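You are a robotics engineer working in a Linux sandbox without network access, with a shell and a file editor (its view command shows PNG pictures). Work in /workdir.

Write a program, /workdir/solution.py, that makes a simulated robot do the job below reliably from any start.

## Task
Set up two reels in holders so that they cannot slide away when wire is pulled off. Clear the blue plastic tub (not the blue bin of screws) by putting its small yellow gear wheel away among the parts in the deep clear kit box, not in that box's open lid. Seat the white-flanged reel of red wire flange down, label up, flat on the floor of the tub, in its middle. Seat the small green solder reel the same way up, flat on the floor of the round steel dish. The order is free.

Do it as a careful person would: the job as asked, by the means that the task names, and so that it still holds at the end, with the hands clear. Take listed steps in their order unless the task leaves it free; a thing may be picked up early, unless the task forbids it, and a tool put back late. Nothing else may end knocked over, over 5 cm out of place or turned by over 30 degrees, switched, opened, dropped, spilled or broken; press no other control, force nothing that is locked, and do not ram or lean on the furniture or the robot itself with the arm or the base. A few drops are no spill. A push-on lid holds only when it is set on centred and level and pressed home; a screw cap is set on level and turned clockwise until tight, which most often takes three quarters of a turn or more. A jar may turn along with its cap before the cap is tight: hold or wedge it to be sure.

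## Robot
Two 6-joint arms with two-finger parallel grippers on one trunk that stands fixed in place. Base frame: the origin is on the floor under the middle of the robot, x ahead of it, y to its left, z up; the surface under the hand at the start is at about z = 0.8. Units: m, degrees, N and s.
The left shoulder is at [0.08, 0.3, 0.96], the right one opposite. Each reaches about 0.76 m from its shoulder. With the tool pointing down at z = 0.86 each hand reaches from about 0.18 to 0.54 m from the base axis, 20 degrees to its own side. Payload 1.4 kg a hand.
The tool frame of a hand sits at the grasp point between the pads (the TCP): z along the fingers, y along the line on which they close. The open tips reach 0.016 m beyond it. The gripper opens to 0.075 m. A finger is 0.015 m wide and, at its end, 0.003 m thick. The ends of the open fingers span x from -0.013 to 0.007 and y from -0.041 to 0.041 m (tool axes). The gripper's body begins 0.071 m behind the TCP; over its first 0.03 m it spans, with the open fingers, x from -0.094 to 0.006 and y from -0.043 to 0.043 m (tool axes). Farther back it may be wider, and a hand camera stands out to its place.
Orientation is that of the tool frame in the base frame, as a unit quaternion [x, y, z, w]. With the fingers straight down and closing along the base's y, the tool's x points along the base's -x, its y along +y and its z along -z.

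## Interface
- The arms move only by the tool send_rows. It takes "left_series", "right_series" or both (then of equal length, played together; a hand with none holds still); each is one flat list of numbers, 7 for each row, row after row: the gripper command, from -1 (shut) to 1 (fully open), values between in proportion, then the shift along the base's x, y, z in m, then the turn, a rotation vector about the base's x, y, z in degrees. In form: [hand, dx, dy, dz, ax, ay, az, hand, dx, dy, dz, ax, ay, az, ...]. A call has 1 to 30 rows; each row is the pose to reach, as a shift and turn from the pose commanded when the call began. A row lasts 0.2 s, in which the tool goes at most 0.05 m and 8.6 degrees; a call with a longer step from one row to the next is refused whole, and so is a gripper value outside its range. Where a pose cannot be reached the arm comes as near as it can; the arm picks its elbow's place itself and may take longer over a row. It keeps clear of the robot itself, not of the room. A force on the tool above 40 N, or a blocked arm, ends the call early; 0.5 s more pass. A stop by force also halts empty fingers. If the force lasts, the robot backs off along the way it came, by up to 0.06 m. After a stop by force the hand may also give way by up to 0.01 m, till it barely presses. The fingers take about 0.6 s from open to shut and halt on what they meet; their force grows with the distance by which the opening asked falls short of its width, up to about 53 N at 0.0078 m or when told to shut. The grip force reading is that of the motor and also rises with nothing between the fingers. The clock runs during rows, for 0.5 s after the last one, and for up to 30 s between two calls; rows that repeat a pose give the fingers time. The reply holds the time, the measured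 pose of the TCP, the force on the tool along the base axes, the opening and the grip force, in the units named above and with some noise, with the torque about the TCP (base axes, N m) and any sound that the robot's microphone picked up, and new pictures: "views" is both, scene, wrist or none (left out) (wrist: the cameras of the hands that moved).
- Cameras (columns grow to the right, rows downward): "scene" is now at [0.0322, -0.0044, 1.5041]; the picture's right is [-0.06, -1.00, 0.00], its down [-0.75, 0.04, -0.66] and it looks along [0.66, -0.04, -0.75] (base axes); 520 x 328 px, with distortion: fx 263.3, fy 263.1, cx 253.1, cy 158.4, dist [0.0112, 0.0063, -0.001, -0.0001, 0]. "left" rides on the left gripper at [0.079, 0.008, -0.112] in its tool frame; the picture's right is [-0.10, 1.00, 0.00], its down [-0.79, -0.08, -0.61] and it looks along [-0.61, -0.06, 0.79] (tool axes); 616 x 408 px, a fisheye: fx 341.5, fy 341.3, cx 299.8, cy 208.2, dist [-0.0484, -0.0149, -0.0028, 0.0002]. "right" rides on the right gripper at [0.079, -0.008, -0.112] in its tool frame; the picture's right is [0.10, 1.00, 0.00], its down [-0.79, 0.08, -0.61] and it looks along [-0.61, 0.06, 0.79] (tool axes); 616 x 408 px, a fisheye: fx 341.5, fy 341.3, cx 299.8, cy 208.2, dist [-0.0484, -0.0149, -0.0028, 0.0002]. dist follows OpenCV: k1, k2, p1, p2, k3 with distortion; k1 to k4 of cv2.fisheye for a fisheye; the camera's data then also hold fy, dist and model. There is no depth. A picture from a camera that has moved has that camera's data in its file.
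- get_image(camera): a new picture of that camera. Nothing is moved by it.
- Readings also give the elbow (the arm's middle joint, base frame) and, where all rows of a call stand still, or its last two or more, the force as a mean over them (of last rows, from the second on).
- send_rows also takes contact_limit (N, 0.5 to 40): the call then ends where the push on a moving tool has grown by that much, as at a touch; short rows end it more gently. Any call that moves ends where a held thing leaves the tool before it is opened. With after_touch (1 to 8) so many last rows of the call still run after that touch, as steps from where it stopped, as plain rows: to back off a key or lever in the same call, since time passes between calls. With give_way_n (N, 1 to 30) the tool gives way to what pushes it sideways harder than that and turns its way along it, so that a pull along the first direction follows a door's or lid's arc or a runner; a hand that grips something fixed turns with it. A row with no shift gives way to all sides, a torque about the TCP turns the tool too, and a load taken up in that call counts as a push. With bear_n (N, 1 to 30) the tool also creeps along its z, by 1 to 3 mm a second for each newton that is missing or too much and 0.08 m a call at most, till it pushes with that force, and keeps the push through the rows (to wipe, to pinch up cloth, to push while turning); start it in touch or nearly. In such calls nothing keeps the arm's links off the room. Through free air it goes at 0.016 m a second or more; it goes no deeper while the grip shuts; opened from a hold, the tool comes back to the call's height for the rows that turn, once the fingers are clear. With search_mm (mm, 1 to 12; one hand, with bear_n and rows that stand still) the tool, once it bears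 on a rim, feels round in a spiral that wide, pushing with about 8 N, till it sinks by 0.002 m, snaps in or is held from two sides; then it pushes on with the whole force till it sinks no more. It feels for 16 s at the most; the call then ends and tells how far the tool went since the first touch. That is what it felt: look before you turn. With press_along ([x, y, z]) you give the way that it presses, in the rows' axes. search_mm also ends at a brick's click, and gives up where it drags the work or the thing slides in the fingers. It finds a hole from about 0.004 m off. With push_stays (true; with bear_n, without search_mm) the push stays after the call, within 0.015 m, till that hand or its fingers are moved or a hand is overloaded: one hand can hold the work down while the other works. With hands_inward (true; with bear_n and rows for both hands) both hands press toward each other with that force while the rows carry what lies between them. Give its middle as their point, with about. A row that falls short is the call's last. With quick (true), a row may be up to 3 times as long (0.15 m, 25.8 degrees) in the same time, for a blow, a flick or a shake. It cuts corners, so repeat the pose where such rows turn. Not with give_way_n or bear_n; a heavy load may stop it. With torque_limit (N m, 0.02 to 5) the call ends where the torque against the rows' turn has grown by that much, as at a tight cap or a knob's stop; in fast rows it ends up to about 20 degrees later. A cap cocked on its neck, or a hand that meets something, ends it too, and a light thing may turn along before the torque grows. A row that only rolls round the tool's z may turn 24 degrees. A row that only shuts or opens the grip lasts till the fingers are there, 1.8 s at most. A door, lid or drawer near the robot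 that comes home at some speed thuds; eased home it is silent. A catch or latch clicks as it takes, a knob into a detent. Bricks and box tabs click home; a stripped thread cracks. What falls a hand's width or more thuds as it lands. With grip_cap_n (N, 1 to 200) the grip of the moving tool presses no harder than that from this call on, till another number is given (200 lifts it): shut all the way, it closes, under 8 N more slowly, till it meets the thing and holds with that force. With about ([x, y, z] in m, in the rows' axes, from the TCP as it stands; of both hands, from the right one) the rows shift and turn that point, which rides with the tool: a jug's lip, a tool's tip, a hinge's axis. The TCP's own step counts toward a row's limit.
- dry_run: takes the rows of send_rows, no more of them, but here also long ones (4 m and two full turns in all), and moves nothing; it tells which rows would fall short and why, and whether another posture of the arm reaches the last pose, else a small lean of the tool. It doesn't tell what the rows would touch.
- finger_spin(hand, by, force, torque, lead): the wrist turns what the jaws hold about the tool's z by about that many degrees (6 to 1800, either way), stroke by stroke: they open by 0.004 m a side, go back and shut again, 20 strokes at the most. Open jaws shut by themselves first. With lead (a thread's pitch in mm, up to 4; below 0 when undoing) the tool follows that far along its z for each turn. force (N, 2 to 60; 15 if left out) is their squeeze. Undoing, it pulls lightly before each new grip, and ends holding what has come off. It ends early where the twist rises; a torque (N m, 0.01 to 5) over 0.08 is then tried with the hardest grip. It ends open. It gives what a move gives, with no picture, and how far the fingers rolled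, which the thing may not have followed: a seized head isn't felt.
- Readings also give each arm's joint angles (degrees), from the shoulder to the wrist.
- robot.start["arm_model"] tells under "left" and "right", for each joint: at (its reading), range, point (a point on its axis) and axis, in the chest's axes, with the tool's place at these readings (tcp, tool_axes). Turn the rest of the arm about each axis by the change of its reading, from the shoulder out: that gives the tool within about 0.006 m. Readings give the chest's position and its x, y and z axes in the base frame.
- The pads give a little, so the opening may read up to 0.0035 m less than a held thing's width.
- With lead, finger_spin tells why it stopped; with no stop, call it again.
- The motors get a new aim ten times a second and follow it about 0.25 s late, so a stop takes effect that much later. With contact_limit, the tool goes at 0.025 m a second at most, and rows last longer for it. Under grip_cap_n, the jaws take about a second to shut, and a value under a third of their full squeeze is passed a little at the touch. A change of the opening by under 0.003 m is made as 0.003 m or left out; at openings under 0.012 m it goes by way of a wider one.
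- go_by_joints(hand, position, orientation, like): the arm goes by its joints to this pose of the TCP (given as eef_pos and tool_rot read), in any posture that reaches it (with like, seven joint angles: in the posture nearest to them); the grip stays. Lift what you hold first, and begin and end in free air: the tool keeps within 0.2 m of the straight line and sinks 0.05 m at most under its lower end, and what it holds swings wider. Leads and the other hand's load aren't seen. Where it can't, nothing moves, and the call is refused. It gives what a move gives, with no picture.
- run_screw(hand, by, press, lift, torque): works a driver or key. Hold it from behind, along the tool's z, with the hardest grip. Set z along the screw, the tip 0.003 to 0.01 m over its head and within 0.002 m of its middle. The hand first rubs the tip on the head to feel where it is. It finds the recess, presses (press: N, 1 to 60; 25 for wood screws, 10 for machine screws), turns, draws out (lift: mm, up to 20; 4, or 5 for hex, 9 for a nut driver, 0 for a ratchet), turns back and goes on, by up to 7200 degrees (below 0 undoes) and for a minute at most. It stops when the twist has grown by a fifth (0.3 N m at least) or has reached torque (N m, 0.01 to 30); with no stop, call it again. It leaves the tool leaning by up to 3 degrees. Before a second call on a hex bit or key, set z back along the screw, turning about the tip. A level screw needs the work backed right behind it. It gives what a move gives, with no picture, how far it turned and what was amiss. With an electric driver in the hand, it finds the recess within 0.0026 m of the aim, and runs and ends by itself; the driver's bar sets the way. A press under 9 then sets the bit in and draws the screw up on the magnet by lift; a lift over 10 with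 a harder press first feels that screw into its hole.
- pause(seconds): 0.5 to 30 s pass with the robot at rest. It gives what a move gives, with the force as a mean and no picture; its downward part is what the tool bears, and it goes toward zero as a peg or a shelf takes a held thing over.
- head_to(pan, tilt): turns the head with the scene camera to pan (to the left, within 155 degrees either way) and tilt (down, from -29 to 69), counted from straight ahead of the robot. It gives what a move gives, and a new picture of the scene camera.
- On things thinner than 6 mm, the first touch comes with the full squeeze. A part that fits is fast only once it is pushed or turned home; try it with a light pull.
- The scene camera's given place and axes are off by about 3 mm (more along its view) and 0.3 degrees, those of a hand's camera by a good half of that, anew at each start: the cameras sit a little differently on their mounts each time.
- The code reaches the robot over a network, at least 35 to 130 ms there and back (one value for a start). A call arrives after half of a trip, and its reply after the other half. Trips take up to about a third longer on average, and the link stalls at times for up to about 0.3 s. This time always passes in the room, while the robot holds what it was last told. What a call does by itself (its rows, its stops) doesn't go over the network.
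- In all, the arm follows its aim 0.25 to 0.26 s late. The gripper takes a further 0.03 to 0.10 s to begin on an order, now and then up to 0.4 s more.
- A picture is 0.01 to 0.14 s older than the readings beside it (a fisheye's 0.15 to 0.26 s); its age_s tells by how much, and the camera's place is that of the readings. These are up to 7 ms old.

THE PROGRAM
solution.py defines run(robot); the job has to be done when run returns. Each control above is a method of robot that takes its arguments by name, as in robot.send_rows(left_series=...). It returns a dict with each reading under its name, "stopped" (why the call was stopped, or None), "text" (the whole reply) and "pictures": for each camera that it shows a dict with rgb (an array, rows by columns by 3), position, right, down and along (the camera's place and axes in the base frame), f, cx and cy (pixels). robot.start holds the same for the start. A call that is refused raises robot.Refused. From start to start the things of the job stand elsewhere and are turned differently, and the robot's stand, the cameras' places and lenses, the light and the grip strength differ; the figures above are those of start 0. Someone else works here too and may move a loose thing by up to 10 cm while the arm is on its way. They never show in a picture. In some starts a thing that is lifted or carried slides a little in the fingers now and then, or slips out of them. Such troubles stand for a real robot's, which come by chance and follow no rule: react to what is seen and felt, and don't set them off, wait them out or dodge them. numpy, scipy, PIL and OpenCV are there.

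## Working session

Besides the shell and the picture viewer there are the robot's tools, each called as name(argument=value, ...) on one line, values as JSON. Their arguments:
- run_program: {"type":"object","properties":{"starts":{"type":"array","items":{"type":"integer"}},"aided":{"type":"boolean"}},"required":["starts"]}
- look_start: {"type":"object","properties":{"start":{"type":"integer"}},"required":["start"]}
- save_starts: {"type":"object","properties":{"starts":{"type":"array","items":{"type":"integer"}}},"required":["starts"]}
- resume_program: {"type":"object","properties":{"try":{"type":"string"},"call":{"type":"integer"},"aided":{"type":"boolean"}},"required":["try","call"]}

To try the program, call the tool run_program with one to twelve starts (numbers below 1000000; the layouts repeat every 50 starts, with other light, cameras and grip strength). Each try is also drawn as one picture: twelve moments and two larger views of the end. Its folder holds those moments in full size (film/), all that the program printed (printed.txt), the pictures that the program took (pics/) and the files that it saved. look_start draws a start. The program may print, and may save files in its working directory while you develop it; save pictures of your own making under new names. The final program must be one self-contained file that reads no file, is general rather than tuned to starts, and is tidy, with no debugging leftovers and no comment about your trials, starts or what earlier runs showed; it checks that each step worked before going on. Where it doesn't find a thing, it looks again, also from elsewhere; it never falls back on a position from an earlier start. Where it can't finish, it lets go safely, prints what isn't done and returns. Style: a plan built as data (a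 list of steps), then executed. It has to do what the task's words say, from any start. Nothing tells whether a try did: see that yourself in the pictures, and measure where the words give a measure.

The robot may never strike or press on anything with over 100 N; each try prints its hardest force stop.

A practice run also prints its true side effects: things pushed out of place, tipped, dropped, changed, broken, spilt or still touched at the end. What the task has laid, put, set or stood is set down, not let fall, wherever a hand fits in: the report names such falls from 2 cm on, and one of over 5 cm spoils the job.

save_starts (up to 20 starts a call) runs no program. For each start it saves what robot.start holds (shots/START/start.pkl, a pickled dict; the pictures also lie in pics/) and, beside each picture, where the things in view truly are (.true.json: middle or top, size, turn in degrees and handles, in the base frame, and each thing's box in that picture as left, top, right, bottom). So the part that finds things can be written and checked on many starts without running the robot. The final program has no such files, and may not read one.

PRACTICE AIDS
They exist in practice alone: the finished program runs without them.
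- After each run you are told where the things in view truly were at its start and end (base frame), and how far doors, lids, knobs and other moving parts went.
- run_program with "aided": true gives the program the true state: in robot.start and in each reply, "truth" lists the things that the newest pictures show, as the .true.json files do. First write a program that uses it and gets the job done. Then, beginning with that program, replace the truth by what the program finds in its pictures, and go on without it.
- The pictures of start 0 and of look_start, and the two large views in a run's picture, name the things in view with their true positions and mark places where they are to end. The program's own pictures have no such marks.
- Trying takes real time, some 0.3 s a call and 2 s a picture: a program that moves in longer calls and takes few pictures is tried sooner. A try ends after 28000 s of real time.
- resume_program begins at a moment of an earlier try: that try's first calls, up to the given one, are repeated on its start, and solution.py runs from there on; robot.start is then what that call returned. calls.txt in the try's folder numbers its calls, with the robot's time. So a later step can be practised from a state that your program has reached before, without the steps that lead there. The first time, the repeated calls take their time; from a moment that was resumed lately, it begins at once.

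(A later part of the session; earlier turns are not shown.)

```bash
cd /workdir && cat sol/3_arm.py
```

```text
# ---------------------------------------------------------------------- arms

OPEN = 0.075        # widest opening of a gripper
TIPS = np.array([0.0, 0.0, 0.017])
HUB = (0, 0, 0.01)
LOW_THINGS = 0.032  # height allowed for whatever else lies on the bench
STICTION = 0.032    # most that a command may run ahead of the tool before the joints give
BEARING = {"bear_n": 2, "press_along": [0, 0, -1]}


class Stuck(Exception):
    """A step can't go on the way it was begun."""


class Moved(Stuck):
    """A thing is no longer where the hand was going."""


def tool_axes(heading, tilt, roll=0.0):
    """Tool axes with the fingers tilted from straight down toward a heading; takes arrays too."""
    angles = np.stack(np.broadcast_arrays(heading, 180 - np.asarray(tilt, float), roll), axis=-1)
    return Rotation.from_euler("ZYZ", angles, degrees=True).as_matrix()


def hand_points(gap):
    """Points on the fingers, body and camera of a hand, in the tool's axes."""
    sections = ((0.016, -0.005, 0.003), (0.008, -0.012, 0.005), (0, -0.018, 0.008), (-0.01, -0.028, 0.012),
                (-0.022, -0.04, 0.018), (-0.036, -0.055, 0.025), (-0.055, -0.075, 0.033))
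    fingers = [(x, side * (gap / 2 + y), z) for z, back, thick in sections for x in (back, back / 2, 0.006)
               for y in (0, thick) for side in (-1, 1)]
    body = [(x, y, z) for x in (-0.094, -0.044, 0.006) for y in (-0.055, 0, 0.055) for z in (-0.07, -0.1, -0.16)]
    camera = [(x, y, z) for x in (0.03, 0.05, 0.072, 0.099) for y in (-0.022, 0, 0.022) for z in (-0.107, -0.135)]
    return np.array(fingers + body + camera)


BACK = np.c_[tuple(grid([-0.118, -0.1], np.linspace(-0.055, 0.055, 6), [-0.07, -0.09]))]     # of the gripper's body


class Terrain:
    """A map of how high the known things stand, and of where unknown ones lie."""
    STEP, CORNER, SHAPE = 0.002, np.array([0.0, -0.7]), (700, 500)

    def __init__(self, things, clutter=None):
        self.heights, self.grown = np.full(self.SHAPE, TABLE, np.float32), {}
        self.clutter = np.zeros(self.SHAPE, np.float32) if clutter is None else clutter
        for thing in things:
            own = np.zeros_like(self.heights)
            for points in thing.kind.solids:
                points = thing.world(points)
                outline = cv2.convexHull(np.int32((points[:, :2] - self.CORNER) / self.STEP * 16))
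                cv2.fillConvexPoly(own, outline, float(points[:, 2].max()), shift=4)
            self.heights = np.maximum(self.heights, own)

    @classmethod
    def clutter_in(cls, view):
        rows, columns = np.indices(cls.SHAPE) * cls.STEP
        places = np.stack([columns + cls.CORNER[0], rows + cls.CORNER[1], np.full(cls.SHAPE, TABLE + 0.012)], axis=-1)
        return cv2.blur(cv2.dilate(litter(view, places), np.ones((5, 5))), (7, 7))

    @classmethod
    def cells(cls, points):
        cells = np.rint((points[..., :2] - cls.CORNER) / cls.STEP).astype(int)
        return np.clip(cells[..., 1], 0, cls.SHAPE[0] - 1), np.clip(cells[..., 0], 0, cls.SHAPE[1] - 1)

    def room(self, points, margin):
        """How high points are above all that stands within a margin around them."""
        if margin not in self.grown:
            size = 2 * round(margin / self.STEP) + 1
            self.grown[margin] = cv2.dilate(self.heights, cv2.getStructuringElement(cv2.MORPH_ELLIPSE, (size, size)))
        return points[..., 2] - self.grown[margin][self.cells(points)]

    def bareness(self, points):
        """How far points are from all things, seen from above."""
        bare = (self.heights < TABLE + 0.001) & (self.clutter < 0.2)
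        return cv2.distanceTransform(bare.astype(np.uint8), cv2.DIST_L2, 3)[self.cells(points)] * self.STEP

    def risk(self, points):
        """How likely points are to be inside an unknown thing."""
        return self.clutter[self.cells(points)] * ramp(points[..., 2] - TABLE, LOW_THINGS + 0.005, 0.015)


class Arm:
    """What an arm can reach, from the robot's own model of it."""

    def __init__(self, model, chest):
        base, shoulder, _, elbow, wrist, hinge, roller = np.array(model["point"]) + chest
        tcp, axes = np.array(model["tcp"]) + chest, np.array(model["tool_axes"]).T
        self.base = at_height(base, shoulder[2])
        self.ahead = apart(base, shoulder)
        self.upper, self.fore = np.linalg.norm(elbow - shoulder), np.linalg.norm(wrist - elbow)
        self.most_nod = model["range"][4][1] - model["at"][4] + np.degrees(np.arccos(unit(wrist - elbow) @ axes[:, 2]))
        self.hinge = np.array([(roller - tcp) @ axes[:, 0], 0, (hinge - tcp) @ axes[:, 2]])
        self.drop = np.linalg.norm(tcp + axes @ self.hinge - wrist)

    def heading(self, place):
        return float(np.degrees(np.arctan2(place[1] - self.base[1], place[0] - self.base[0])))

    def posture(self, place, axes):
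        """For tool poses: the length that the arm has to spare, and its wrist's nod, side bend and roll in degrees."""
        def dip(way):
            return np.arctan2(-way[..., 2], (way * out).sum(axis=-1))

        hinge = place + axes @ self.hinge - self.base
        out = unit(hinge * [1, 1, 0])
        side, along = np.cross(UP, out), axes[..., 2]
        bend = (along * side).sum(axis=-1)
        wrist = hinge - self.drop * unit(along - bend[..., None] * side) - self.ahead * out
        span = np.linalg.norm(wrist, axis=-1)
        fold = np.arccos(np.clip((self.fore ** 2 + span ** 2 - self.upper ** 2) / (2 * self.fore * span), -1, 1))
        roll = np.arctan2((axes[..., 0] * side).sum(axis=-1), (axes[..., 1] * side).sum(axis=-1))
        return self.upper + self.fore - span, *np.degrees([dip(along) - dip(wrist) - fold, np.arcsin(bend), roll])

    def strain(self, place, axes):
        """A cost for tool poses: under 1 where they are easy, over 10 where they are out of reach."""
        spare, nod, bend, roll = self.posture(place, axes)
        return (ramp(spare, 0.04, 0.012) + 3 * ramp(spare, 0.018, 0.008) + np.maximum(0, 0.008 - spare) * 3000
                + (bend / 40) ** 2 + 0.5 * (roll / 90) ** 2 + np.maximum(0, abs(roll) - 100)
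                + np.maximum(0, abs(bend) - 65) + 2 * np.maximum(0, nod - self.most_nod + 8))


class Hand:
    """One arm with its gripper and camera. Poses are the readings, corrected by what the camera has seen."""

    def __init__(self, robot, side):
        self.robot, self.side, self.reading = robot, side, robot.start
        self.arm = Arm(robot.start["arm_model"][side], np.array(robot.start["chest position"]))
        self.skew = np.eye(3)   # true tool axes in those that are read
        self.offsets = []       # where the camera has seen the fingers, from where they are due
        self.opening = OPEN
        self.load = None        # the held thing, in the tool's axes
        self.parked = False
        view = View(robot.start["pictures"][side])
        self.calibrate(view)
        self.camera = self.mount(view)

    @property
    def place(self):
        return np.array(self.reading[self.side + "_eef_pos"])

    @property
    def read_axes(self):
        return Rotation.from_quat(self.reading[self.side + "_tool_rot"]).as_matrix()

    @property
    def axes(self):
        return self.read_axes @ self.skew

    @property
    def gap(self):
        return self.reading[self.side + "_finger_gap"]

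    @property
    def eye(self):
        return self.place + self.axes @ self.camera[0]

    @property
    def drift(self):
        """How far the soft joints let the tool stray outward while it touches down."""
        return 0.002 * unit((self.place - self.arm.base) * [1, 1, 0])

    @property
    def held(self):
        return replace(self.load, foot=self.place + self.axes @ self.load.foot, axes=self.axes @ self.load.axes)

    def hold(self, thing):
        self.load = replace(thing, foot=(thing.foot - self.place) @ self.axes, axes=self.axes.T @ thing.axes)

    def send(self, poses, **options):
        """Play rows of (shift, turn). True if they ran to their end."""
        grip = float(np.clip(2 * self.opening / OPEN - 1, -1, 1))
        rows = [float(value) for shift, rotation in poses for value in (grip, *shift, *rotation)]
        try:
            self.reading = self.robot.send_rows(**{self.side + "_series": rows}, **options)
        except self.robot.Refused as refusal:
            raise Stuck(f"a move of the {self.side} arm was refused: {refusal}") from refusal
        self.parked = False
        if self.load and self.gap < 0.6 * self.load.kind.size[0]:
            name, self.load = self.load.kind.name, None
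            raise Stuck(f"the {name} slipped out of the fingers")
        return not self.reading["stopped"]

    def rest(self, rows=1, **options):
        self.send([(np.zeros(3), np.zeros(3))] * rows, **options)

    def set_opening(self, opening):
        self.opening = opening
        self.rest(3)

    def way_round(self, place, axes):
        """The turn to a pose: the short way, unless that would take the wrist past the end of its roll."""
        short = turn_between(self.axes, axes)
        if np.linalg.norm(short) < 100:
            return short
        return min((short, short - 360 * unit(short)),
                   key=lambda way: abs(self.arm.posture((self.place + place) / 2, turn(way / 2) @ self.axes)[3]))

    def move(self, *places, axes, pace):
        """Go smoothly through the places, turning to the axes on the way to the first. True if nothing stopped it."""
        points = np.array([self.place, *places]) - self.place
        rotation = self.way_round(places[0], axes)
        counts = np.ceil(np.linalg.norm(np.diff(points, axis=0), axis=1) / pace).astype(int) + 1
        counts[0] = max(counts[0], np.ceil(np.linalg.norm(rotation) / 5))
        poses = [(points[leg] + (points[leg + 1] - points[leg]) * share, rotation * min(leg + share, 1))
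                 for leg, count in enumerate(counts) for share in np.sin(np.arange(1, count + 1) / count * np.pi / 2) ** 2]
        while poses:
            (shift, turned), now, poses = poses[:30][-1], poses[:30], poses[30:]
            if not self.send(now):
                return False
            poses = [(s - shift, turn_between(turn(turned), turn(t))) for s, t in poses]
        return True

    def creep(self, place, axes, bearing=False):
        """Keep to a straight line by short steps, each making up for the last. False where the tool is held back.

        The joints stick for a while when they turn back, so a stall counts as a touch only once the tool was under way.
        """
        start, way, length = self.place, unit(place - self.place), np.linalg.norm(place - self.place)
        upward = way[2] > 0.7
        stride, owed, allowed = 0.006, 0.0, STICTION * (2 if upward else 1)
        while (gone := (self.place - start) @ way) < length - 0.0015:
            step = min(stride, length - gone + 0.004 * upward)
            shift = (way * step + 0.6 * (start + way * gone - self.place)) * [1, 1, not bearing]
            rotation = 0.7 * turn_between(self.axes, axes)
            self.send([(shift, rotation / max(1, np.linalg.norm(rotation) / 4))], **(BEARING if bearing else {}))
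            made = (self.place - start) @ way - gone
            stride, owed = (0.01, 0.0) if made > 0.7 * step else (0.006, owed + step - made)
            allowed = allowed if owed or upward else 0.014
            if owed > allowed:
                self.send([(-0.008 * way, np.zeros(3))])
                return False
        return True

    def strain(self, place, axes):
        return self.arm.strain(place, axes @ self.skew.T)

    def within_reach(self, place, axes):
        """The place, drawn back toward the robot as far as is needed to reach it."""
        for _ in range(4):
            short = max(0.0, 0.01 - self.arm.posture(place, axes @ self.skew.T)[0])
            place = place - short * unit((place - self.arm.base) * [1, 1, 0])
        return place

    def settle(self, place, axes, within):
        """Line up with a pose nearby, then sink to it, till it is met within so much ahead, aside and up."""
        place, aside, owed = self.within_reach(place, axes), unit(axes[:, 1] * [1, 1, 0]), np.zeros(3)
        for _ in range(7):
            miss = abs(np.array([np.cross(aside, UP), aside, UP]) @ (place - self.place))
            askew = np.linalg.norm(turn_between(self.axes, axes))
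            if (miss < within).all() and askew < 1.2:
                return
            if self.place[2] > place[2] + within[2] and apart(place, self.place) < 0.005 and askew < 4:
                arrived = self.creep(place, axes)
            else:
                goal = at_height(place, max(place[2], self.place[2]))
                arrived = self.move(goal, axes=axes, pace=0.012)
                owed += goal - self.place
            if not arrived or np.linalg.norm(owed) > 1.5 * STICTION:
                self.move(self.place - owed / 2, axes=axes, pace=0.012)
                raise Stuck(f"the {self.side} hand met something")

    def touch_down(self, most):
        """Sink by that much at most, till the hand or its load rests lightly on something."""
        self.rest(int(np.clip(4 + most / 0.0015, 4, 30)), **BEARING)

    def rise(self, z):
        """Go straight up to a height, or a little above it."""
        if z > self.place[2]:
            self.creep(self.within_reach(at_height(self.place, z), self.axes), self.axes)

    def travel(self, place, axes, terrain):
        """Go to a pose over the top of all that stands between."""
        place, start = self.within_reach(place, axes), self.place
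        points = hand_points(self.gap)
        if self.load:
            points = np.vstack([points, self.load.world(self.load.kind.solids[0])])
        rotation, shares = self.way_round(place, axes), np.linspace(0, 1, 30)
        swept = np.array([start + (place - start) * s + points @ (turn(rotation * s) @ self.axes).T for s in shares])
        room = np.minimum(terrain.room(swept, 0.016), swept[..., 2] - TABLE - LOW_THINGS).min(axis=1)
        needed = start[2] + (place[2] - start[2]) * shares + (0.011 if self.load else 0.025) - room
        for lift in np.arange(0, 0.2, 0.003):
            first, last = (max(z, min(start[2], place[2]) + lift) for z in (start[2], place[2]))
            if (first + (last - first) * shares >= needed).all():
                break
        if (start[2] - needed).min() < 0.02:
            self.rise(max(first, start[2] + 0.003))
        over = self.within_reach(at_height(place, last), axes)
        arrived = self.move(over, place, axes=axes, pace=0.022 if self.load else 0.03)
        if not arrived or np.linalg.norm(place - self.place) > STICTION:
            raise Stuck(f"the {self.side} hand met something on its way")

    def park(self, terrain):
        """Take the hand aside, where it is clear of the work and out of the head camera's way."""
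        if not self.parked:
            outward = np.sign(self.arm.base[1])
            self.travel(self.arm.base + [0.2, 0.12 * outward, 0.06], tool_axes(20 * outward, 10), terrain)
            self.parked = True

    def hull(self):
        """Points around the hand and its wrist."""
        return self.place + np.vstack([hand_points(self.gap), block(0.1, 0.1, -0.26, at=(-0.044, 0))]) @ self.axes.T

    def calibrate(self, view):
        """Note where the camera sees the empty fingers."""
        tips = fit(view, Thing(finger_tips(self.gap), self.place, self.read_axes), (8, 5, 3, 2, 2), rise=0.002, slide=0.003)
        if tips.score > 0.4:
            self.offsets.append((tips.foot - self.place) @ self.read_axes)

    def mount(self, view):
        """The camera's place and axes in the tool's."""
        offset = np.median(self.offsets, axis=0) if self.offsets else 0
        return (view.eye - self.place) @ self.read_axes - offset, self.read_axes.T @ view.axes

    def look(self):
        """A view from the hand's camera, with the hand itself left out."""
        self.rest(1)
        view = View(self.robot.get_image(camera=self.side)["pictures"][self.side])
        if not self.load and self.gap > 0.03 and len(self.offsets) < 9:
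            self.calibrate(view)
        self.camera = self.mount(view)
        self.align(view).hide([self.place + points @ self.axes.T for points in hand_parts(self.gap)])
        return view

    def align(self, view):
        """Put the newest view where the hand's camera is now thought to be."""
        view.eye, view.axes = self.eye, self.axes @ self.camera[1]
        return view

    def level_by(self, thing):
        """Correct the tool's axes by a thing that stands upright; gives the thing as corrected."""
        righting = swing(thing.up, UP)
        skew = self.read_axes.T @ righting @ self.axes
        if np.linalg.norm(turn_between(np.eye(3), skew)) > 9:
            return thing
        self.skew = skew
        return replace(thing, foot=self.place + righting @ (thing.foot - self.place), axes=righting @ thing.axes)
```

```bash
cd /workdir && sed -n 1,300p sol/4_job.py
```

```text
# --------------------------------------------------------------------- steps

@dataclass(frozen=True)
class Step:
    """Take a thing and set it down in a holder."""
    what: str
    kind: Kind
    holder: Kind
    spot: tuple         # where its foot is to be, in the holder's axes
    leeway: float       # how far from there it may end
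    over: float         # how high above the spot it clears the holder
    pinch: float        # the height at which the fingers take it
    depth: float        # where that lies along the tool's z
    opening: float      # of the fingers around it
    flat: bool = True   # whether it goes down on a flat floor, or else among other things
    lean: float = 0.0   # of its axis as it is let go there

    def grasp(self, thing, axes):
        """Where the TCP is to be to take the thing with these tool axes; the tips stay above its foot."""
        place = thing.world([0, 0, self.pinch]) - axes @ [-0.002, 0, self.depth]
        tips = place + axes @ [0.0055, 0, 0.016]
        return place + thing.up * np.maximum(0, -thing.local(tips)[..., 2:])

    def release(self, holder, load, axes):
        """Where the TCP is to be when the held thing rests on the spot."""
        return holder.world(self.spot) + UP * resting_height(self.kind, axes @ load.up)[..., None] - axes @ load.middle

    def levelled(self, axes, load):
        """Tool axes near the given ones in which the held thing has the lean that is due."""
        up = axes @ load.up
        return swing(up, leaning(np.degrees(np.arctan2(up[1], up[0])), self.lean)) @ axes if self.flat else axes

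    def holds(self, thing, holder, doubt=0.0):
        """Whether a thing, as seen, is where this step is to bring it."""
        off = holder.local(thing.foot) - self.spot
        if not self.flat:
            return holder.covers(thing.foot, doubt - 0.012) and off[2] < 0.025
        return np.hypot(*off[:2]) < self.leeway + doubt and abs(off[2]) < 0.009 and thing.lean < 6


def pose_cost(hand, terrain, places, axes, gap, rise):
    """How awkward tool poses are, together with those that much above them."""
    points = places[:, None] + hand_points(gap) @ axes.transpose(0, 2, 1)
    back = terrain.room(places[:, None] + BACK @ axes.transpose(0, 2, 1), 0.03)
    touching = np.maximum(0, -np.c_[terrain.room(points, 0.002), back].min(axis=1) - 0.001)
    close = sum(ramp(terrain.room(points, margin), 0.008, -0.004).sum(axis=1) for margin in (0.006, 0.012, 0.02))
    return (hand.strain(places, axes) + hand.strain(places + UP * rise, axes)
            + 1000 * touching + 0.05 * close + 0.3 * terrain.risk(points).sum(axis=1))


def best_release(hand, step, holder, load, terrain):
    """The cost and the tool axes of the best way to set a held thing down."""
    heading = hand.arm.heading(holder.world(step.spot))
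    if step.flat:
        start = step.levelled(tool_axes(heading, 20), load)
        axes = turn(np.arange(-180, 180, 5)[:, None] * UP) @ start
        cost = 10 * (axes @ load.up @ turn(UP * heading)[:, 0]) ** 2     # a lying reel is best left crosswise
    else:
        axes = tool_axes(*grid(heading + np.arange(-60, 61, 10), np.arange(20, 71, 5), np.arange(-90, 91, 15)))
        cost = 6 * (1 - (axes @ load.up)[:, 2])
    cost = cost + pose_cost(hand, terrain, step.release(holder, load, axes), axes, step.opening, 0.7 * step.over)
    return cost.min(), axes[cost.argmin()]


def best_grasp(hand, step, thing, holder, terrain):
    """The cost and the tool axes of the best way to take a thing, with setting it down in mind."""
    options = []
    for tilt in range(-60 if step.holder is BARE else 10, 61, 5):
        axes = swing(UP, thing.up) @ tool_axes(hand.arm.heading(thing.foot) + np.arange(-180, 180, 5), tilt)
        places = step.grasp(thing, axes)
        cost = (pose_cost(hand, terrain, places, axes, step.opening, 0.04) + ((abs(tilt) - 15) / 20) ** 2
                + (axes[:, 2, 1] / 0.25) ** 2)
        if not hand.parked:
            cost += 0.05 * np.linalg.norm(turn_between(hand.axes, axes), axis=1)
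        best = cost.argmin()
        load = replace(thing, foot=(thing.foot - places[best]) @ axes[best], axes=axes[best].T @ thing.axes)
        later = best_release(hand, step, holder, load, terrain)[0] if step.flat else 0
        options.append((cost[best] + later, axes[best]))
    return cheapest(options)


def best_drag(hand, thing, terrain):
    """The cost and the tool axes of the best way to put the shut fingertips on top of a thing."""
    heading, tilt = grid(hand.arm.heading(thing.foot) + np.arange(-90, 91, 10), np.arange(10, 46, 5))
    axes = tool_axes(heading, tilt)
    cost = pose_cost(hand, terrain, thing.world(HUB) - axes @ TIPS, axes, 0, 0.03) + ((tilt - 10) / 20) ** 2
    return cost.min(), axes[cost.argmin()]


def best_peek(hand, place, side, askance, distance, terrain):
    """The cost, the TCP and the tool axes of the best way to look at a place, so many degrees off one of its sides."""
    axes = tool_axes(*grid(np.arange(-180, 180, 15), np.arange(0, 61, 10), np.arange(-180, 180, 15)))
    eye, sight = hand.camera[0], hand.camera[1] @ unit([0, -0.25, 1])
    amiss = abs(np.degrees(np.arccos(np.clip(-axes @ sight @ side, -1, 1))) - askance)
    axes, amiss = axes[amiss < 25], amiss[amiss < 25]
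    places = place - axes @ (eye + distance * sight)
    cost = pose_cost(hand, terrain, places, axes, OPEN, 0) + (amiss / 10) ** 2
    return cost.min(), places[cost.argmin()], axes[cost.argmin()]


def cheapest(options):
    """The option with the least cost, which is its first item."""
    return min(options, key=lambda option: option[0])


class Bench:
    """What has been seen on the bench."""

    def __init__(self):
        self.things, self.clutter = {}, None

    def __getitem__(self, kind):
        return self.things[kind]

    def terrain(self, without=None):
        return Terrain([thing for kind, thing in self.things.items() if kind is not without], self.clutter)

    def holder_at(self, place, margin=0.0):
        """The holder that stands at a place, if any."""
        return next((self[kind] for kind in FLOORS if kind in self.things and self[kind].covers(place, margin)), None)

    def is_free(self, step):
        """Whether no other thing is seen in a step's holder."""
        return not any(kind in LOOSE and kind is not step.kind and self[step.holder].covers(thing.foot)
                       for kind, thing in self.things.items() if step.holder in self.things)

    def bare_spot(self, near):
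        """A place not far from another that is well within reach and clear of all things."""
        places = np.c_[tuple(grid(np.arange(0.35, 0.5, 0.01), np.arange(-0.3, 0.31, 0.01), [TABLE]))]
        worth = np.minimum(self.terrain().bareness(places), 0.1) - 0.1 * np.linalg.norm(places - near, axis=1)
        return Thing(BARE, places[worth.argmax()])

    def add(self, thing):
        """Enter a thing that the head may have taken for clutter."""
        self.things[thing.kind] = thing
        row, column = Terrain.cells(thing.middle)
        cv2.circle(self.clutter, (int(column), int(row)), int((thing.kind.size[0] / 2 + 0.035) / Terrain.STEP), 0, -1)

    def locate(self, view, kind, around, span, last=None):
        """The best match for a thing within a span around a place, or None."""
        if kind is DISH:
            return find_dish(view, around, span)
        if kind is BOX and view.fisheye and last:
            box = refine(view, last)
            return box if box.score > 0.62 else best_of([box] + [refine(view, b) for b in shiftings(view, last, 0.012)])
        if kind in FIXTURES:
            return best_of(matches(view, kind, last.foot[2] if last else TABLE, around, span, last))
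        solid = Terrain([self[fixed] for fixed in (SUPPLY, BOX) if fixed in self.things])
        found = [thing for thing in matches(view, kind, TABLE, around, span, last) if solid.room(thing.foot, 0) > -0.025]
        for holder in (self[fixed] for fixed in FLOORS if fixed in self.things):
            if holder.covers(around, span) and (holder.kind is not BOX or kind is GEAR):
                inside = matches(view.into(holder), kind, holder.foot[2] + FLOORS[holder.kind], holder.foot,
                                 max(holder.kind.size) / 2, last if last and holder.covers(last.middle) else None)
                inside = best_of([thing for thing in inside if holder.covers(thing.middle)])
                if inside:
                    found = [inside] + [thing for thing in found if not holder.covers(thing.middle, 0.01)]
        return best_of([thing for thing in found if apart(thing.foot, around) < span])

    def scan(self, view, before):
        """Take from a view of the head camera the things that aren't known yet."""
        for kind in FIXTURES + LOOSE:
            if kind not in self.things:
                last = before.get(kind)
                thing = self.locate(view, kind, (0.3, 0.0, TABLE), 0.65 if kind in FIXTURES else 0.56, last)
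                if thing:
                    self.things[kind] = thing
        if self.clutter is None:
            view.hide([thing.world(np.vstack([points, points * [1, 1, 0]]))
                       for thing in self.things.values() for points in thing.kind.solids], 2)
            self.clutter = Terrain.clutter_in(view)


class Job:
    """The robot at work."""
    HEAD_POSES = ((0, 54), (-25, 50), (25, 50), (0, 66))
    TOO_AWKWARD = 25
    TRIES = 5
    OVERLOOK = 0.022    # how high above a holder's rim a camera has to be to see what is in it

    def __init__(self, robot):
        self.robot, self.bench = robot, Bench()
        self.hands = [Hand(robot, side) for side in ("left", "right")]
        self.last_seen = {}
        self.origin = None      # the tool's pose in which the held thing was taken

    # ---- looking

    def survey(self, needed):
        """Find the things with the head camera, from several head poses if those needed don't show."""
        self.clear_hands()
        self.last_seen.update(self.bench.things)
        self.bench = Bench()
        for pan, tilt in self.HEAD_POSES:
            view = View(self.robot.head_to(pan=pan, tilt=tilt)["pictures"]["scene"])
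            view.hide([hand.hull() for hand in self.hands], 2)
            self.bench.scan(view, self.last_seen)
            if all(kind in self.bench.things for kind in needed):
                return

    def peek(self, place, sides, askance, distance):
        """Aim the better hand's camera at a place, so many degrees off one of some sides. Gives the hand."""
        terrain = self.bench.terrain()
        cost, tcp, axes, hand = cheapest((*best_peek(hand, place, side, askance, distance, terrain), hand)
                                         for hand in self.hands for side in sides)
        if cost > self.TOO_AWKWARD:
            raise Stuck("no hand can get a look")
        self.clear_hands(but=hand)
        hand.opening = OPEN
        hand.travel(tcp, axes, terrain)
        return hand

    def search(self, kind):
        """Look for a thing with the hands' cameras: where it was seen, in the holders, all over the bench."""
        places = [things[kind].foot for things in (self.bench.things, self.last_seen) if kind in things]
        places += [self.bench[holder].foot for holder in FLOORS if holder in self.bench.things and kind in LOOSE]
        places += [(x, y, TABLE) for x in (0.38, 0.58) for y in (0, -0.28, 0.28)]
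        for place in places:
            with suppress(Stuck):
                hand = self.peek(at_height(place, TABLE), [UP], 0 if kind is GEAR else 35, 0.26)
                view, holder = hand.look(), self.bench.holder_at(place)
                if holder and holder.kind is not kind:
                    self.see(hand, view, holder.kind)
                thing = self.bench.locate(hand.align(view), kind, place, 0.18)
                if thing:
                    return self.bench.add(thing)
        raise Stuck(f"the {kind.name} is nowhere to be seen")

    def find(self, *kinds):
        for kind in kinds:
            if kind not in self.bench.things:
                self.search(kind)

    def see(self, hand, view, kind, upright=False):
        """Find a thing again in a hand's view; one that is known to stand upright tells how the tool truly lies."""
        last = self.bench[kind]
        thing = self.bench.locate(view, kind, last.foot, 0.14, last)
        if not thing:
            raise Stuck(f"the {kind.name} doesn't show in the {hand.side} hand's camera")
        if thing.up @ last.up < 0:
            thing = thing.flipped()
        self.bench.things[kind] = hand.level_by(thing) if upright or kind is TUB else thing
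        return self.bench[kind]

    def see_loose(self, hand, kind):
        """Look at a thing that lies on the bench or in a holder."""
        view, last = hand.look(), self.bench[kind]
        holder = self.bench.holder_at(last.middle, kind.size[0] / 2)
        if holder:
            now = self.see(hand, view.without([last.world(kind.solids[0])]), holder.kind)
            view = hand.align(view)
            last = self.bench.things[kind] = replace(last, foot=last.foot + now.foot - holder.foot)
            if kind is GEAR and now.kind is TUB and hidden(view.into(now), last):
                return last
        if last.lean > 40 and abs(last.up @ unit(view.eye - last.middle)) > 0.89:    # a flange hides the rest
            return last
        thing = self.see(hand, view, kind, upright=not holder and kind is not GEAR)
        if kind is GEAR or thing.lean < 3:
            self.bench.things[kind] = replace(thing, axes=np.eye(3))
        return self.bench[kind]

    def inspect(self, kind):
        """Look a reel's flange in the face. Gives the reel with the labelled flange as its top."""
        reel = self.bench[kind]
        hand = self.peek(reel.middle, [up for up in (reel.up, -reel.up) if up[2] > -0.4], 42, 0.2)
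        reel = self.see_loose(hand, kind)
        view = hand.look().into(self.bench.holder_at(reel.middle))
        reel = reel if (view.eye - reel.middle) @ reel.up > 0 else reel.flipped()
        return reel if label_shows(view, reel) else reel.flipped()

    def see_held(self, hand, view):
        """Find how the held thing lies in the fingers; it may have slid or tipped in them."""
        def match(start):
            return fit(view, start, FAR_TO_NEAR, lean=8, rise=0.006, slide=0.006)

        held = match(hand.held)
        if held.kind in REELS and held.support < 0.4:
            starts = shiftings(view, hand.held, 0.008) + leanings(hand.held, 20)
            held = max([held, *map(match, starts)], key=lambda thing: thing.support)
        if held.score > 0.6 * held.kind.sure:
            hand.hold(held)
        self.last_seen[held.kind] = hand.held

    def see_holder(self, hand, kind):
        """Look at the held thing and at the holder under it."""
        view = hand.look()
        self.see_held(hand, view.into(self.bench[kind]))
        if kind is not BARE:
            self.see(hand, view.without([hand.held.world(hand.load.kind.solids[0])], 3), kind)
        return self.bench[kind]

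    # ---- moving things

    def clear_hands(self, but=None):
        for hand in 2 * self.hands:     # a hand that is stopped on its way gets a second go
            if hand is not but:
                with suppress(Stuck):
                    hand.park(self.bench.terrain())
```

```bash
cd /workdir && sed -n 300,560p sol/4_job.py
```

```text
    def approach(self, step):
        """Bring the better hand over the thing, following it if it moves. Gives the hand and its axes."""
        hands = self.hands
        for _ in range(7):
            thing, terrain = self.bench[step.kind], self.bench.terrain(step.kind)
            tub = self.bench.holder_at(thing.foot)
            cornered = step.kind is GEAR and tub and tub.kind is TUB and not tub.covers(thing.foot, -0.028)
            cost, axes, hand = cheapest((*(best_drag(hand, thing, terrain) if cornered else
                                           best_grasp(hand, step, thing, self.bench[step.holder], terrain)), hand)
                                        for hand in hands)
            if cost > self.TOO_AWKWARD:
                raise Stuck(f"no hand can get at the {step.kind.name}")
            self.clear_hands(but=hand)
            hand.opening = 0 if cornered else step.opening
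            hover = hand.within_reach(step.grasp(thing, axes) + UP * 0.06 - 0.008 * unit(axes[:, 2] * [1, 1, 0]), axes)
            arrived = len(hands) == 1 and apart(hover, hand.place) < 0.03
            if arrived and np.linalg.norm(turn_between(hand.axes, axes)) < 15:
                if not cornered:
                    return hand, axes
                self.drag(hand, step.kind, axes, tub.foot)
            else:
                hand.travel(hover, axes, self.bench.terrain())
            self.see_loose(hand, step.kind)
            hands = [hand]
        raise Stuck(f"the {step.kind.name} doesn't stay where it can be taken")

    def drag(self, hand, kind, axes, goal):
        """Press the shut fingertips lightly on a thing and draw it to a place."""
        hand.set_opening(0)
        thing = self.bench[kind]
        way = at_height(goal - thing.foot, 0)
        touch = thing.world(HUB) + 0.003 * unit(way) - axes @ TIPS
        hand.settle(touch + UP * 0.03, axes, (0.002, 0.001, 0.006))
        hand.creep(touch + UP * 0.005, axes)
        hand.touch_down(0.009)
        hand.creep(hand.place + way, axes, bearing=True)
        self.bench.things[kind] = replace(thing, foot=thing.foot + way)
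        hand.rise(touch[2] + 0.04)

    def straddle(self, hand, step, axes):
        """Line the open fingers up over the thing and lower them around it."""
        slack = (step.opening - step.kind.size[0]) / 2
        thing, above = self.bench[step.kind], unit(UP - axes[2, 1] * axes[:, 1])

        def miss():
            nonlocal thing
            last, thing = thing, self.see_loose(hand, step.kind)
            if apart(last.foot, thing.foot) > 0.012:
                raise Moved(f"the {step.kind.name} has moved")
            return step.grasp(thing, axes) - hand.place

        for _ in range(5):
            hand.settle(step.grasp(thing, axes) + above * 0.03, axes, (0.003, 0.25 * slack, 0.005))
            if abs(miss() @ axes[:, 1]) < 0.35 * slack:
                break
        last_bit = 0.005 if step.kind is GEAR else 0.0
        for _ in range(4):
            free = hand.creep(step.grasp(thing, axes) + UP * last_bit, axes)
            off = miss()
            if abs(off @ axes[:, 1]) > slack + 0.001:
                raise Moved(f"the {step.kind.name} isn't between the fingers")
            if off[2] > -last_bit - 0.003 and apart(off, (0, 0)) < 0.004:
                if last_bit:
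                    hand.touch_down(0.003 - off[2])
                return
            if not free:
                break
        raise Stuck(f"the fingers don't go down around the {step.kind.name}")

    def pick(self, hand, step):
        """Shut the fingers on the thing, lift it a little and see how it is held."""
        hand.set_opening(0)
        if abs(hand.gap - step.kind.size[0]) > 0.006:
            hand.set_opening(step.opening)
            raise Stuck(f"the fingers missed the {step.kind.name}")
        thing = self.last_seen[step.kind] = self.bench.things.pop(step.kind)
        self.origin = hand.place, hand.axes
        hand.hold(thing)
        hand.rise(hand.place[2] + 0.008)
        self.see_held(hand, hand.look().into(self.bench.holder_at(thing.middle)))

    def carry(self, hand, step):
        """Bring the held thing over its spot, following the holder if it moves. Gives the tool's axes."""
        for _ in range(4):
            holder, terrain = self.bench[step.holder], self.bench.terrain()
            cost, axes = best_release(hand, step, holder, hand.load, terrain)
            if cost > self.TOO_AWKWARD:
                raise Stuck(f"the hand can't get at the {step.holder.name}")
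            hand.travel(step.release(holder, hand.load, axes) + UP * step.over, axes, terrain)
            hand.rise(hand.place[2] + holder.top[2] + self.OVERLOOK - hand.eye[2])
            if apart(self.see_holder(hand, step.holder).foot, holder.foot) < 0.02:
                return best_release(hand, step, self.bench[step.holder], hand.load, self.bench.terrain())[1]
        raise Stuck(f"the {step.holder.name} keeps moving")

    def put(self, hand, step, axes):
        """Lower the held thing onto its spot, looking on the way, till it rests there."""
        def goal(rise):
            place = step.release(self.bench[step.holder], hand.load, axes) + UP * rise
            return hand.within_reach(place - hand.drift * (rise < 0.02), axes)

        def look():
            if hand.eye[2] > self.bench[step.holder].top[2] + self.OVERLOOK:
                self.see_holder(hand, step.holder)

        within, play = 0.25 * step.leeway, 0.008 if step.flat and step.holder is not BARE else 0.02
        for rise in (step.over - 0.006, 0.009):
            for _ in range(4):
                axes = step.levelled(axes, hand.load)
                if rise < 0.02 and hand.place[2] > goal(rise)[2] + 0.008:
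                    if not hand.creep(goal(rise), axes):
                        break
                else:
                    hand.settle(goal(rise), axes, (within, within, 0.004))
                look()
                askew = np.linalg.norm(turn_between(hand.axes, step.levelled(hand.axes, hand.load)))
                if not step.flat or (apart(goal(rise), hand.place) < 1.5 * within and askew < 2.5):
                    break
        hand.touch_down(hand.place[2] - goal(0)[2] + 0.75 * play)
        look()
        if hand.place[2] - goal(0)[2] > play:
            raise Stuck(f"the {step.kind.name} doesn't go down into the {step.holder.name}")

    def let_go(self, hand, step):
        """Open the fingers around the thing that has been set down and lift them clear."""
        self.bench.things[step.kind], hand.load = hand.held, None
        hand.set_opening(step.opening)
        hand.rise(hand.place[2] + 0.035)
        hand.rise(hand.place[2] + self.bench[step.holder].top[2] + 2.5 * self.OVERLOOK - hand.eye[2])

    def check(self, hand, step):
        """Make sure that the thing rests where it should: with the hand's camera, else from elsewhere."""
        try:
            self.see_loose(hand, step.kind)
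        except Stuck:
            self.survey((step.kind, step.holder))
            self.find(step.holder, step.kind)
        if not step.holds(self.bench[step.kind], self.bench[step.holder]):
            raise Stuck(f"the {step.kind.name} didn't come to rest in its place")

    def put_back(self, hand, step):
        """Set the held thing down where it was taken."""
        place, axes = self.origin
        hand.travel(place + UP * 0.04, axes, self.bench.terrain())
        hand.settle(place + UP * 0.04, axes, (0.002, 0.002, 0.005))
        hand.creep(place + UP * 0.006, axes)
        hand.touch_down(hand.place[2] - place[2] + 0.004)
        self.let_go(hand, step)

    def transfer(self, step):
        """Take the thing to its spot, unless a close look shows that it is there. Gives the hand."""
        for _ in range(3):
            hand, axes = self.approach(step)
            if step.holds(self.bench[step.kind], self.bench[step.holder]):
                return hand
            try:
                self.straddle(hand, step, axes)
            except Moved:
                hand.rise(self.bench[step.kind].top[2] + 0.05)
                continue
            self.pick(hand, step)
            self.put(hand, step, self.carry(hand, step))
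            self.let_go(hand, step)
            return hand
        raise Stuck(f"the {step.kind.name} keeps moving")

    def set_right(self, step):
        """Stand a reel that has fallen over label up on the bare bench; if need be, lay it down handily first."""
        def cost(errand, reel):
            return min(best_grasp(hand, errand, reel, self.bench[BARE], self.bench.terrain(step.kind))[0]
                       for hand in self.hands)

        stand = replace(step, holder=BARE, spot=(0, 0, 0), leeway=0.02, over=0.03, lean=8)
        lay = replace(stand, lean=80)
        for _ in range(4):
            reel = self.bench.things[step.kind] = self.inspect(step.kind)
            if reel.lean < 40:
                return
            self.bench.things[BARE] = self.bench.bare_spot(reel.middle)
            _, errand, self.bench.things[step.kind] = cheapest(
                (cost(errand, way) + 8 * (errand is lay), errand, way)
                for errand, way in ((stand, reel), (lay, reel), (lay, reel.flipped())))
            self.transfer(errand)
        raise Stuck(f"the {step.kind.name} doesn't stay on its flange")

    # ---- the plan

    def carry_out(self, step, again):
        """One try at a step. After a mishap the thing may be anywhere and any way up."""
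        self.find(step.holder, step.kind)
        if not step.flat and step.holds(self.bench[step.kind], self.bench[step.holder]):
            return
        if again:
            self.search(step.kind)
            if step.kind in REELS:
                self.set_right(step)
        self.check(self.transfer(step), step)

    def recover(self, step):
        """Leave both hands empty and clear of all things after a try that failed."""
        for hand in self.hands:
            with suppress(Stuck):
                if hand.load:
                    self.put_back(hand, step)
            with suppress(Stuck):
                if hand.load:
                    hand.touch_down(0.04)
                    self.let_go(hand, step)
            with suppress(Stuck):
                hand.rise(TABLE + 0.13)

    def still_holds(self, step):
        """Whether nothing that the head sees speaks against a step that was done."""
        thing, holder = self.bench.things.get(step.kind), self.bench.things.get(step.holder)
        return not (thing and holder) or thing.score < 0.62 or step.holds(thing, holder, doubt=0.012)

    def work(self, plan):
        """Try the steps till all are done and still hold. Gives those that aren't done, with the reason."""
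        due, tries = {step: "not begun" for step in plan}, {step: 0 for step in plan}
        while True:
            self.survey([step.holder for step in plan] + [step.kind for step in due])
            due.update({step: "it didn't stay there" for step in plan if step not in due and not self.still_holds(step)})
            ready = [step for step in plan if step in due and tries[step] < self.TRIES and self.bench.is_free(step)]
            if not ready:
                return due
            step = ready[0]
            tries[step] += 1
            try:
                self.carry_out(step, again=tries[step] > 1)
                del due[step]
            except Stuck as trouble:
                print(f"{step.what}, try {tries[step]}: {trouble}")
                due[step] = str(trouble)
                self.recover(step)


PLAN = [
    Step("gear wheel in the kit box", GEAR, BOX, spot=(-0.042, -0.033, BOX_FLOOR), leeway=0.012, over=0.034,
         pinch=0.002, depth=0.016, opening=0.038, flat=False),
    Step("wire reel in the tub", WIRE, TUB, spot=(0, 0, TUB_FLOOR), leeway=0.005, over=0.044,
         pinch=0.0436, depth=-0.002, opening=OPEN),
    Step("solder reel in the dish", SOLDER, DISH, spot=(0, 0, DISH_FLOOR), leeway=0.012, over=0.028,
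         pinch=0.0255, depth=-0.002, opening=0.064),
]


def run(robot):
    undone = Job(robot).work(PLAN)
    for step, reason in undone.items():
        print(f"not done: {step.what} ({reason})")
    if not undone:
        print("all done")
```

```bash
cd /workdir && cat dev/lv.py dev/vt.py dev/mkx.sh dev/mk.sh dev/ed.py dev/vv.py dev/rec.py; ls dev; cat dev/x2.py 2>/dev/null
```

```text
# helpers: load a hand view from a run as the program saw it
exec(open('/workdir/dev/vt.py').read())
_C={}
def load(run):
    if run not in _C: _C[run]=pickle.load(open(glob.glob(f'/workdir/runs/*{run}')[-1]+'/log.pkl','rb'))
    return _C[run]
KK={k.name:k for k in NAMES.values()}
def hview(run,i):
    name,k,rep,ex=load(run)[i]; v=View(list(rep['pictures'].values())[0]); v.eye,v.axes=ex['eye'],ex['axes']
    v.hide([ex['place']+p@ex['tool'].T for p in hand_parts(ex['gap'])])
    if ex['fits']: v.eye,v.axes=ex['fits'][-1][6:8]
    return v,[(Thing(KK[f[0]],f[1],f[2]),Thing(KK[f[0]],f[3],f[4],f[5])) for f in ex['fits']]
def truth(rep): return {NAMES[t['name']]:t for t in rep.get('truth',[]) if t['name'] in NAMES}
import sys,time,pickle,json,glob
sys.path.insert(0,'/workdir/dev')
exec(''.join(open(f).read() for f in sorted(glob.glob('/workdir/sol/[0-9]_*.py'))))
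from lg import pics
np.set_printoptions(precision=1,suppress=True,linewidth=200)
NAMES={'wire reel':WIRE,'solder reel':SOLDER,'gear wheel':GEAR,'plastic cell tub':TUB,'steel parts dish':DISH,'deep kit box':BOX,'bench power supply':SUPPLY}
def true_thing(t):
    k=NAMES[t['name']]; yaw=t['yaw']+(180 if k is BOX else 90 if k is SUPPLY else 0)
    return Thing(k,np.array(t['centre'][:2]+[t['foot_top_z'][0]]),turn(UP*yaw))
def show(view,things,sc=2,crop=True,size=None,hid=True):
    im=np.clip(view.rgb[:,:,::-1]*200,0,255).astype(np.uint8)
    if hid: im[view.open==0]=im[view.open==0]//2+np.uint8([60,0,60])
    im=cv2.resize(im,None,fx=sc,fy=sc,interpolation=cv2.INTER_CUBIC); A=[]
    for th in things:
        if th is None: continue
        for pts,n,a,b in Outline(view,th).borders():
            uv=(view.project(pts)+.5)*sc-.5; A.append(uv)
            for u in uv: cv2.circle(im,(int(u[0]*4),int(u[1]*4)),3,(0,255,255) if a!='yellow' else (255,0,0),-1,cv2.LINE_AA,2)
    if size:
        A=np.vstack(A) if A else np.array([[im.shape[1]/2,im.shape[0]/2]]); c=(A.min(0)+A.max(0))/2
        im=cv2.getRectSubPix(im,size,(float(int(c[0]))+.5*(1-size[0]%2),float(int(c[1]))+.5*(1-size[1]%2)))
    return im
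def mont(ims,cols,f='/workdir/tmp/m.png'):
    ims=list(ims)
    while len(ims)%cols: ims.append(ims[0]*0)
    cv2.imwrite(f,np.vstack([np.hstack(ims[i:i+cols]) for i in range(0,len(ims),cols)]))
def label(im,s): cv2.putText(im,s,(3,14),0,.45,(0,0,255),1,cv2.LINE_AA); return im
def toolof(r,h): return np.array(r[h+'_eef_pos']),Rotation.from_quat(r[h+'_tool_rot']).as_matrix()
Kind.__repr__=lambda k:k.name
#!/bin/bash
# mkx.sh KIND lo hi cycles : drop experiment
sed "s/XKIND/$1/; s/XRANGE/($2, $3)/; s/XCYCLES/$4/" /workdir/dev/x2.py > /workdir/tmp/x.py; /workdir/dev/mk.sh dev tmp/x.py
#!/bin/bash
cd /workdir
if [ "$1" = final ]; then cat sol/[0-9]_*.py > solution.py; else cat sol/[0-9]_*.py dev/rec.py $2 > solution.py; fi
python3 -c "import ast;ast.parse(open('solution.py').read())" && wc -l solution.py
def sub(f,a,b):
    s=open(f).read(); assert s.count(a)==1,(f,a,s.count(a)); open(f,'w').write(s.replace(a,b))
def cut(f,a,b,new=''):
    s=open(f).read(); assert s.count(a)==1,(f,a,s.count(a)); i=s.index(a); j=s.index(b,i); open(f,'w').write(s[:i]+new+s[j:])
S,V,A,J,R=['/workdir/'+n for n in('sol/1_shapes.py','sol/2_vision.py','sol/3_arm.py','sol/4_job.py','dev/rec.py')]
# vv.py cols scale run:idx ... : hand views with the best reel fit
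exec(open('/workdir/dev/lv.py').read())
ims=[]
for a in sys.argv[3:]:
    run,i=a.split(':'); i=int(i); v,F=hview(run,i); R=[b for a_,b in F if b.kind in LOOSE]
    R=[max(R,key=lambda t:t.score*(edge_support(v,t)+.05))] if R else []
    ims.append(label(show(v,R,float(sys.argv[2]),hid=False),a+''.join(f' {t.score:.2f}/{edge_support(v,t):.2f}' for t in R)))
mont(ims,int(sys.argv[1]))


# ---- dev recording (not part of the final program)
import pickle as _pk, traceback as _tb, time as _time
_run = run
np.set_printoptions(precision=1, suppress=True, linewidth=220)
_LOG = []; _TXT = []
def _say(s): _TXT.append(f"{len(_LOG)-1:3d} {s}")
class _Rec:
    def __init__(s, robot):
        s._r = robot; s.start = robot.start; s.Refused = robot.Refused; _LOG.append(("start", {}, robot.start, {}))
    def __getattr__(s, name):
        f = getattr(s._r, name)
        def call(**k):
            rep = f(**k); _LOG.append((name, k, rep, {})); return rep
        return call
def _wrap(cls, name, after):
    f = getattr(cls, name)
    def g(*a, **k):
        return after(f, *a, **k)
    setattr(cls, name, g)
def _send(f, h, poses, **o):
    p0 = h.place
    try: return f(h, poses, **o)
    finally:
        r = h.reading; want = poses[-1][0]
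        _say(f"{h.side[0]} t={r['t']:.1f} n={len(poses)} d={want*1000} w={poses[-1][1]} err={(h.place-p0-want)*1000} at={h.place*1000} F={np.array(r[h.side+'_wrist_force'])} gap={h.gap*1000:.1f} g={r[h.side+'_grip_force']} {'BEAR' if 'bear_n' in o else 'CL' if o else ''} {r['stopped'] or ''} {[k for k in r if 'reach' in k] or ''}")
_wrap(Hand, "send", _send)
def _look(f, h):
    v = f(h); _LOG[-1][3].update(side=h.side, eye=v.eye.copy(), axes=v.axes.copy(), place=h.place, tool=h.axes, gap=h.gap, fits=[]); return v
_wrap(Hand, "look", _look)
_fit0 = fit
def fit(view, start, reaches, *a, **k):
    t = _fit0(view, start, reaches, *a, **k)
    if t.kind.name != "fingers":
        _LOG[-1][3].setdefault("fits", []).append((t.kind.name, start.foot, start.axes, t.foot, t.axes, t.score, view.eye.copy(), view.axes.copy()))
    return t
def _see(f, job, hand, view, kind, *a, **k):
    last = job.bench.things[kind]; t = f(job, hand, view, kind, *a, **k)
    _say(f"   see {kind.name} s={t.score:.2f}/{t.support:.2f} at={t.foot*1000} moved={(t.foot-last.foot)*1000} lean={t.lean:.1f} skew={turn_between(np.eye(3), hand.skew)} top_in_tool={(t.top-hand.place)@hand.axes*1000}"); return t
_wrap(Job, "see", _see)
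def _held(f, job, hand, view):
    f(job, hand, view); _say(f"   held s={hand.load.score:.2f} top={hand.load.top*1000} up={hand.load.up*57.3} foot={hand.held.foot*1000} lean={hand.held.lean:.1f}")
_wrap(Job, "see_held", _held)
def _survey(f, job, *a, **k):
    f(job, *a, **k); _say("SURVEY " + "; ".join(f"{k.name} {t.foot*1000} {t.score:.2f}" for k, t in job.bench.things.items()))
_wrap(Job, "survey", _survey)
def _insp(f, job, kind):
    t = f(job, kind); _LOG[-1][3].setdefault("fits", []).append((t.kind.name, t.foot, t.axes, t.foot, t.axes, t.score, _LOG[-1][3]["eye"], _LOG[-1][3]["axes"])); _say(f"   INSPECT mid={t.middle*1000} up={t.up*100}"); return t
_wrap(Job, "inspect", _insp)
def _phase(n):
    def g(f, *a, **k):
        _say("== " + n); return f(*a, **k)
    return g
for _n in ("approach", "drag", "straddle", "pick", "carry", "put", "let_go", "check", "search", "put_back", "inspect", "peek", "set_right"): _wrap(Job, _n, _phase(_n))
def _desc(name):
    f = globals()[name]
    def g(hand, *a):
        c, A = f(hand, *a)
        import inspect
        if inspect.stack()[1].function != "best_grasp":
            e = Rotation.from_matrix(A).as_euler("ZYZ", degrees=True); _say(f"   {name} {hand.side} cost={c:.1f} head={e[0]:.0f} tilt={180-e[1]:.0f} roll={e[2]:.0f}")
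        return c, A
    globals()[name] = g
_desc("best_grasp"); _desc("best_drag"); _desc("best_release")
_print = print
def print(*a): _say("!! " + " ".join(map(str, a))); _print(len(_LOG) - 1, *a)
def run(robot):
    try: _run(_Rec(robot))
    except Exception: _say(_tb.format_exc()); _print(_tb.format_exc()[-900:])
    finally:
        _pk.dump(_LOG, open("log.pkl", "wb")); open("trace.txt", "w").write("\n".join(_TXT) + "\n")
arm0.py
bias.py
bias2.py
bias3.py
e1.py
e2.py
ed.py
ends.py
ev.sh
explib.py
geo.py
jumps.py
lg.py
lv.py
mk.sh
mk_dish.py
mkx.sh
mp.py
mv.py
rec.py
res.py
slides.py
sm.py
sup.py
t_32.py
t_box.py
t_box2.py
t_box3.py
t_box4.py
t_box5.py
t_box6.py
t_dish.py
t_dish1.py
t_dish2.py
t_dish3.py
t_dish4.py
t_dish5.py
t_dish6.py
t_dish7.py
t_dish8.py
t_fall.py
t_fall2.py
t_label.py
t_mount.py
t_plan.py
t_scan.py
t_scene.py
t_sup.py
t_track.py
t_turn.py
tr.sh
tt.py
tune.py
v.py
vt.py
vv.py
x1.py
x2.py

# ---- experiment: drop the thing near its holder, then let the program recover
import random as _rnd
_KIND, _RANGE, _CYCLES = XKIND, XRANGE, XCYCLES
_state = {"drop": False}
_carry0, _holds0 = Job.carry, Step.holds
def _carry(job, hand, step):
    if _state["drop"] and step.kind is _KIND and step.holder is not BARE:
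        _state["drop"] = False
        holder, terrain = job.bench[step.holder], job.bench.terrain()
        axes = best_release(hand, step, holder, hand.load, terrain)[1]
        goal = step.release(holder, hand.load, axes) + UP * (step.over + 0.005)
        _state.setdefault("way", unit((hand.place - goal) * [1, 1, 0]))
        way = turn(UP * _rnd.uniform(-30, 30)) @ _state["way"]; d = _rnd.uniform(*_RANGE)
        hand.travel(goal + way * d, axes, terrain)
        print(f"DROP {d*1000:.0f} mm off, foot {hand.held.foot*1000}")
        hand.set_opening(OPEN); hand.set_opening(0)
        hand.load = None; raise Stuck("dropped")
    return _carry0(job, hand, step)
Job.carry = _carry
Step.holds = lambda s, *a, **k: not (_state["drop"] and s.kind is _KIND) and _holds0(s, *a, **k)
def _run(robot):
    job = Job(robot)
    if _KIND is WIRE: job.work(PLAN[:1])
    for c in range(_CYCLES):
        _state["drop"] = True
        undone = job.work([s for s in PLAN if s.kind is _KIND])
        print("CYCLE", c, list(undone.values()) or "ok")
        if undone: return
```

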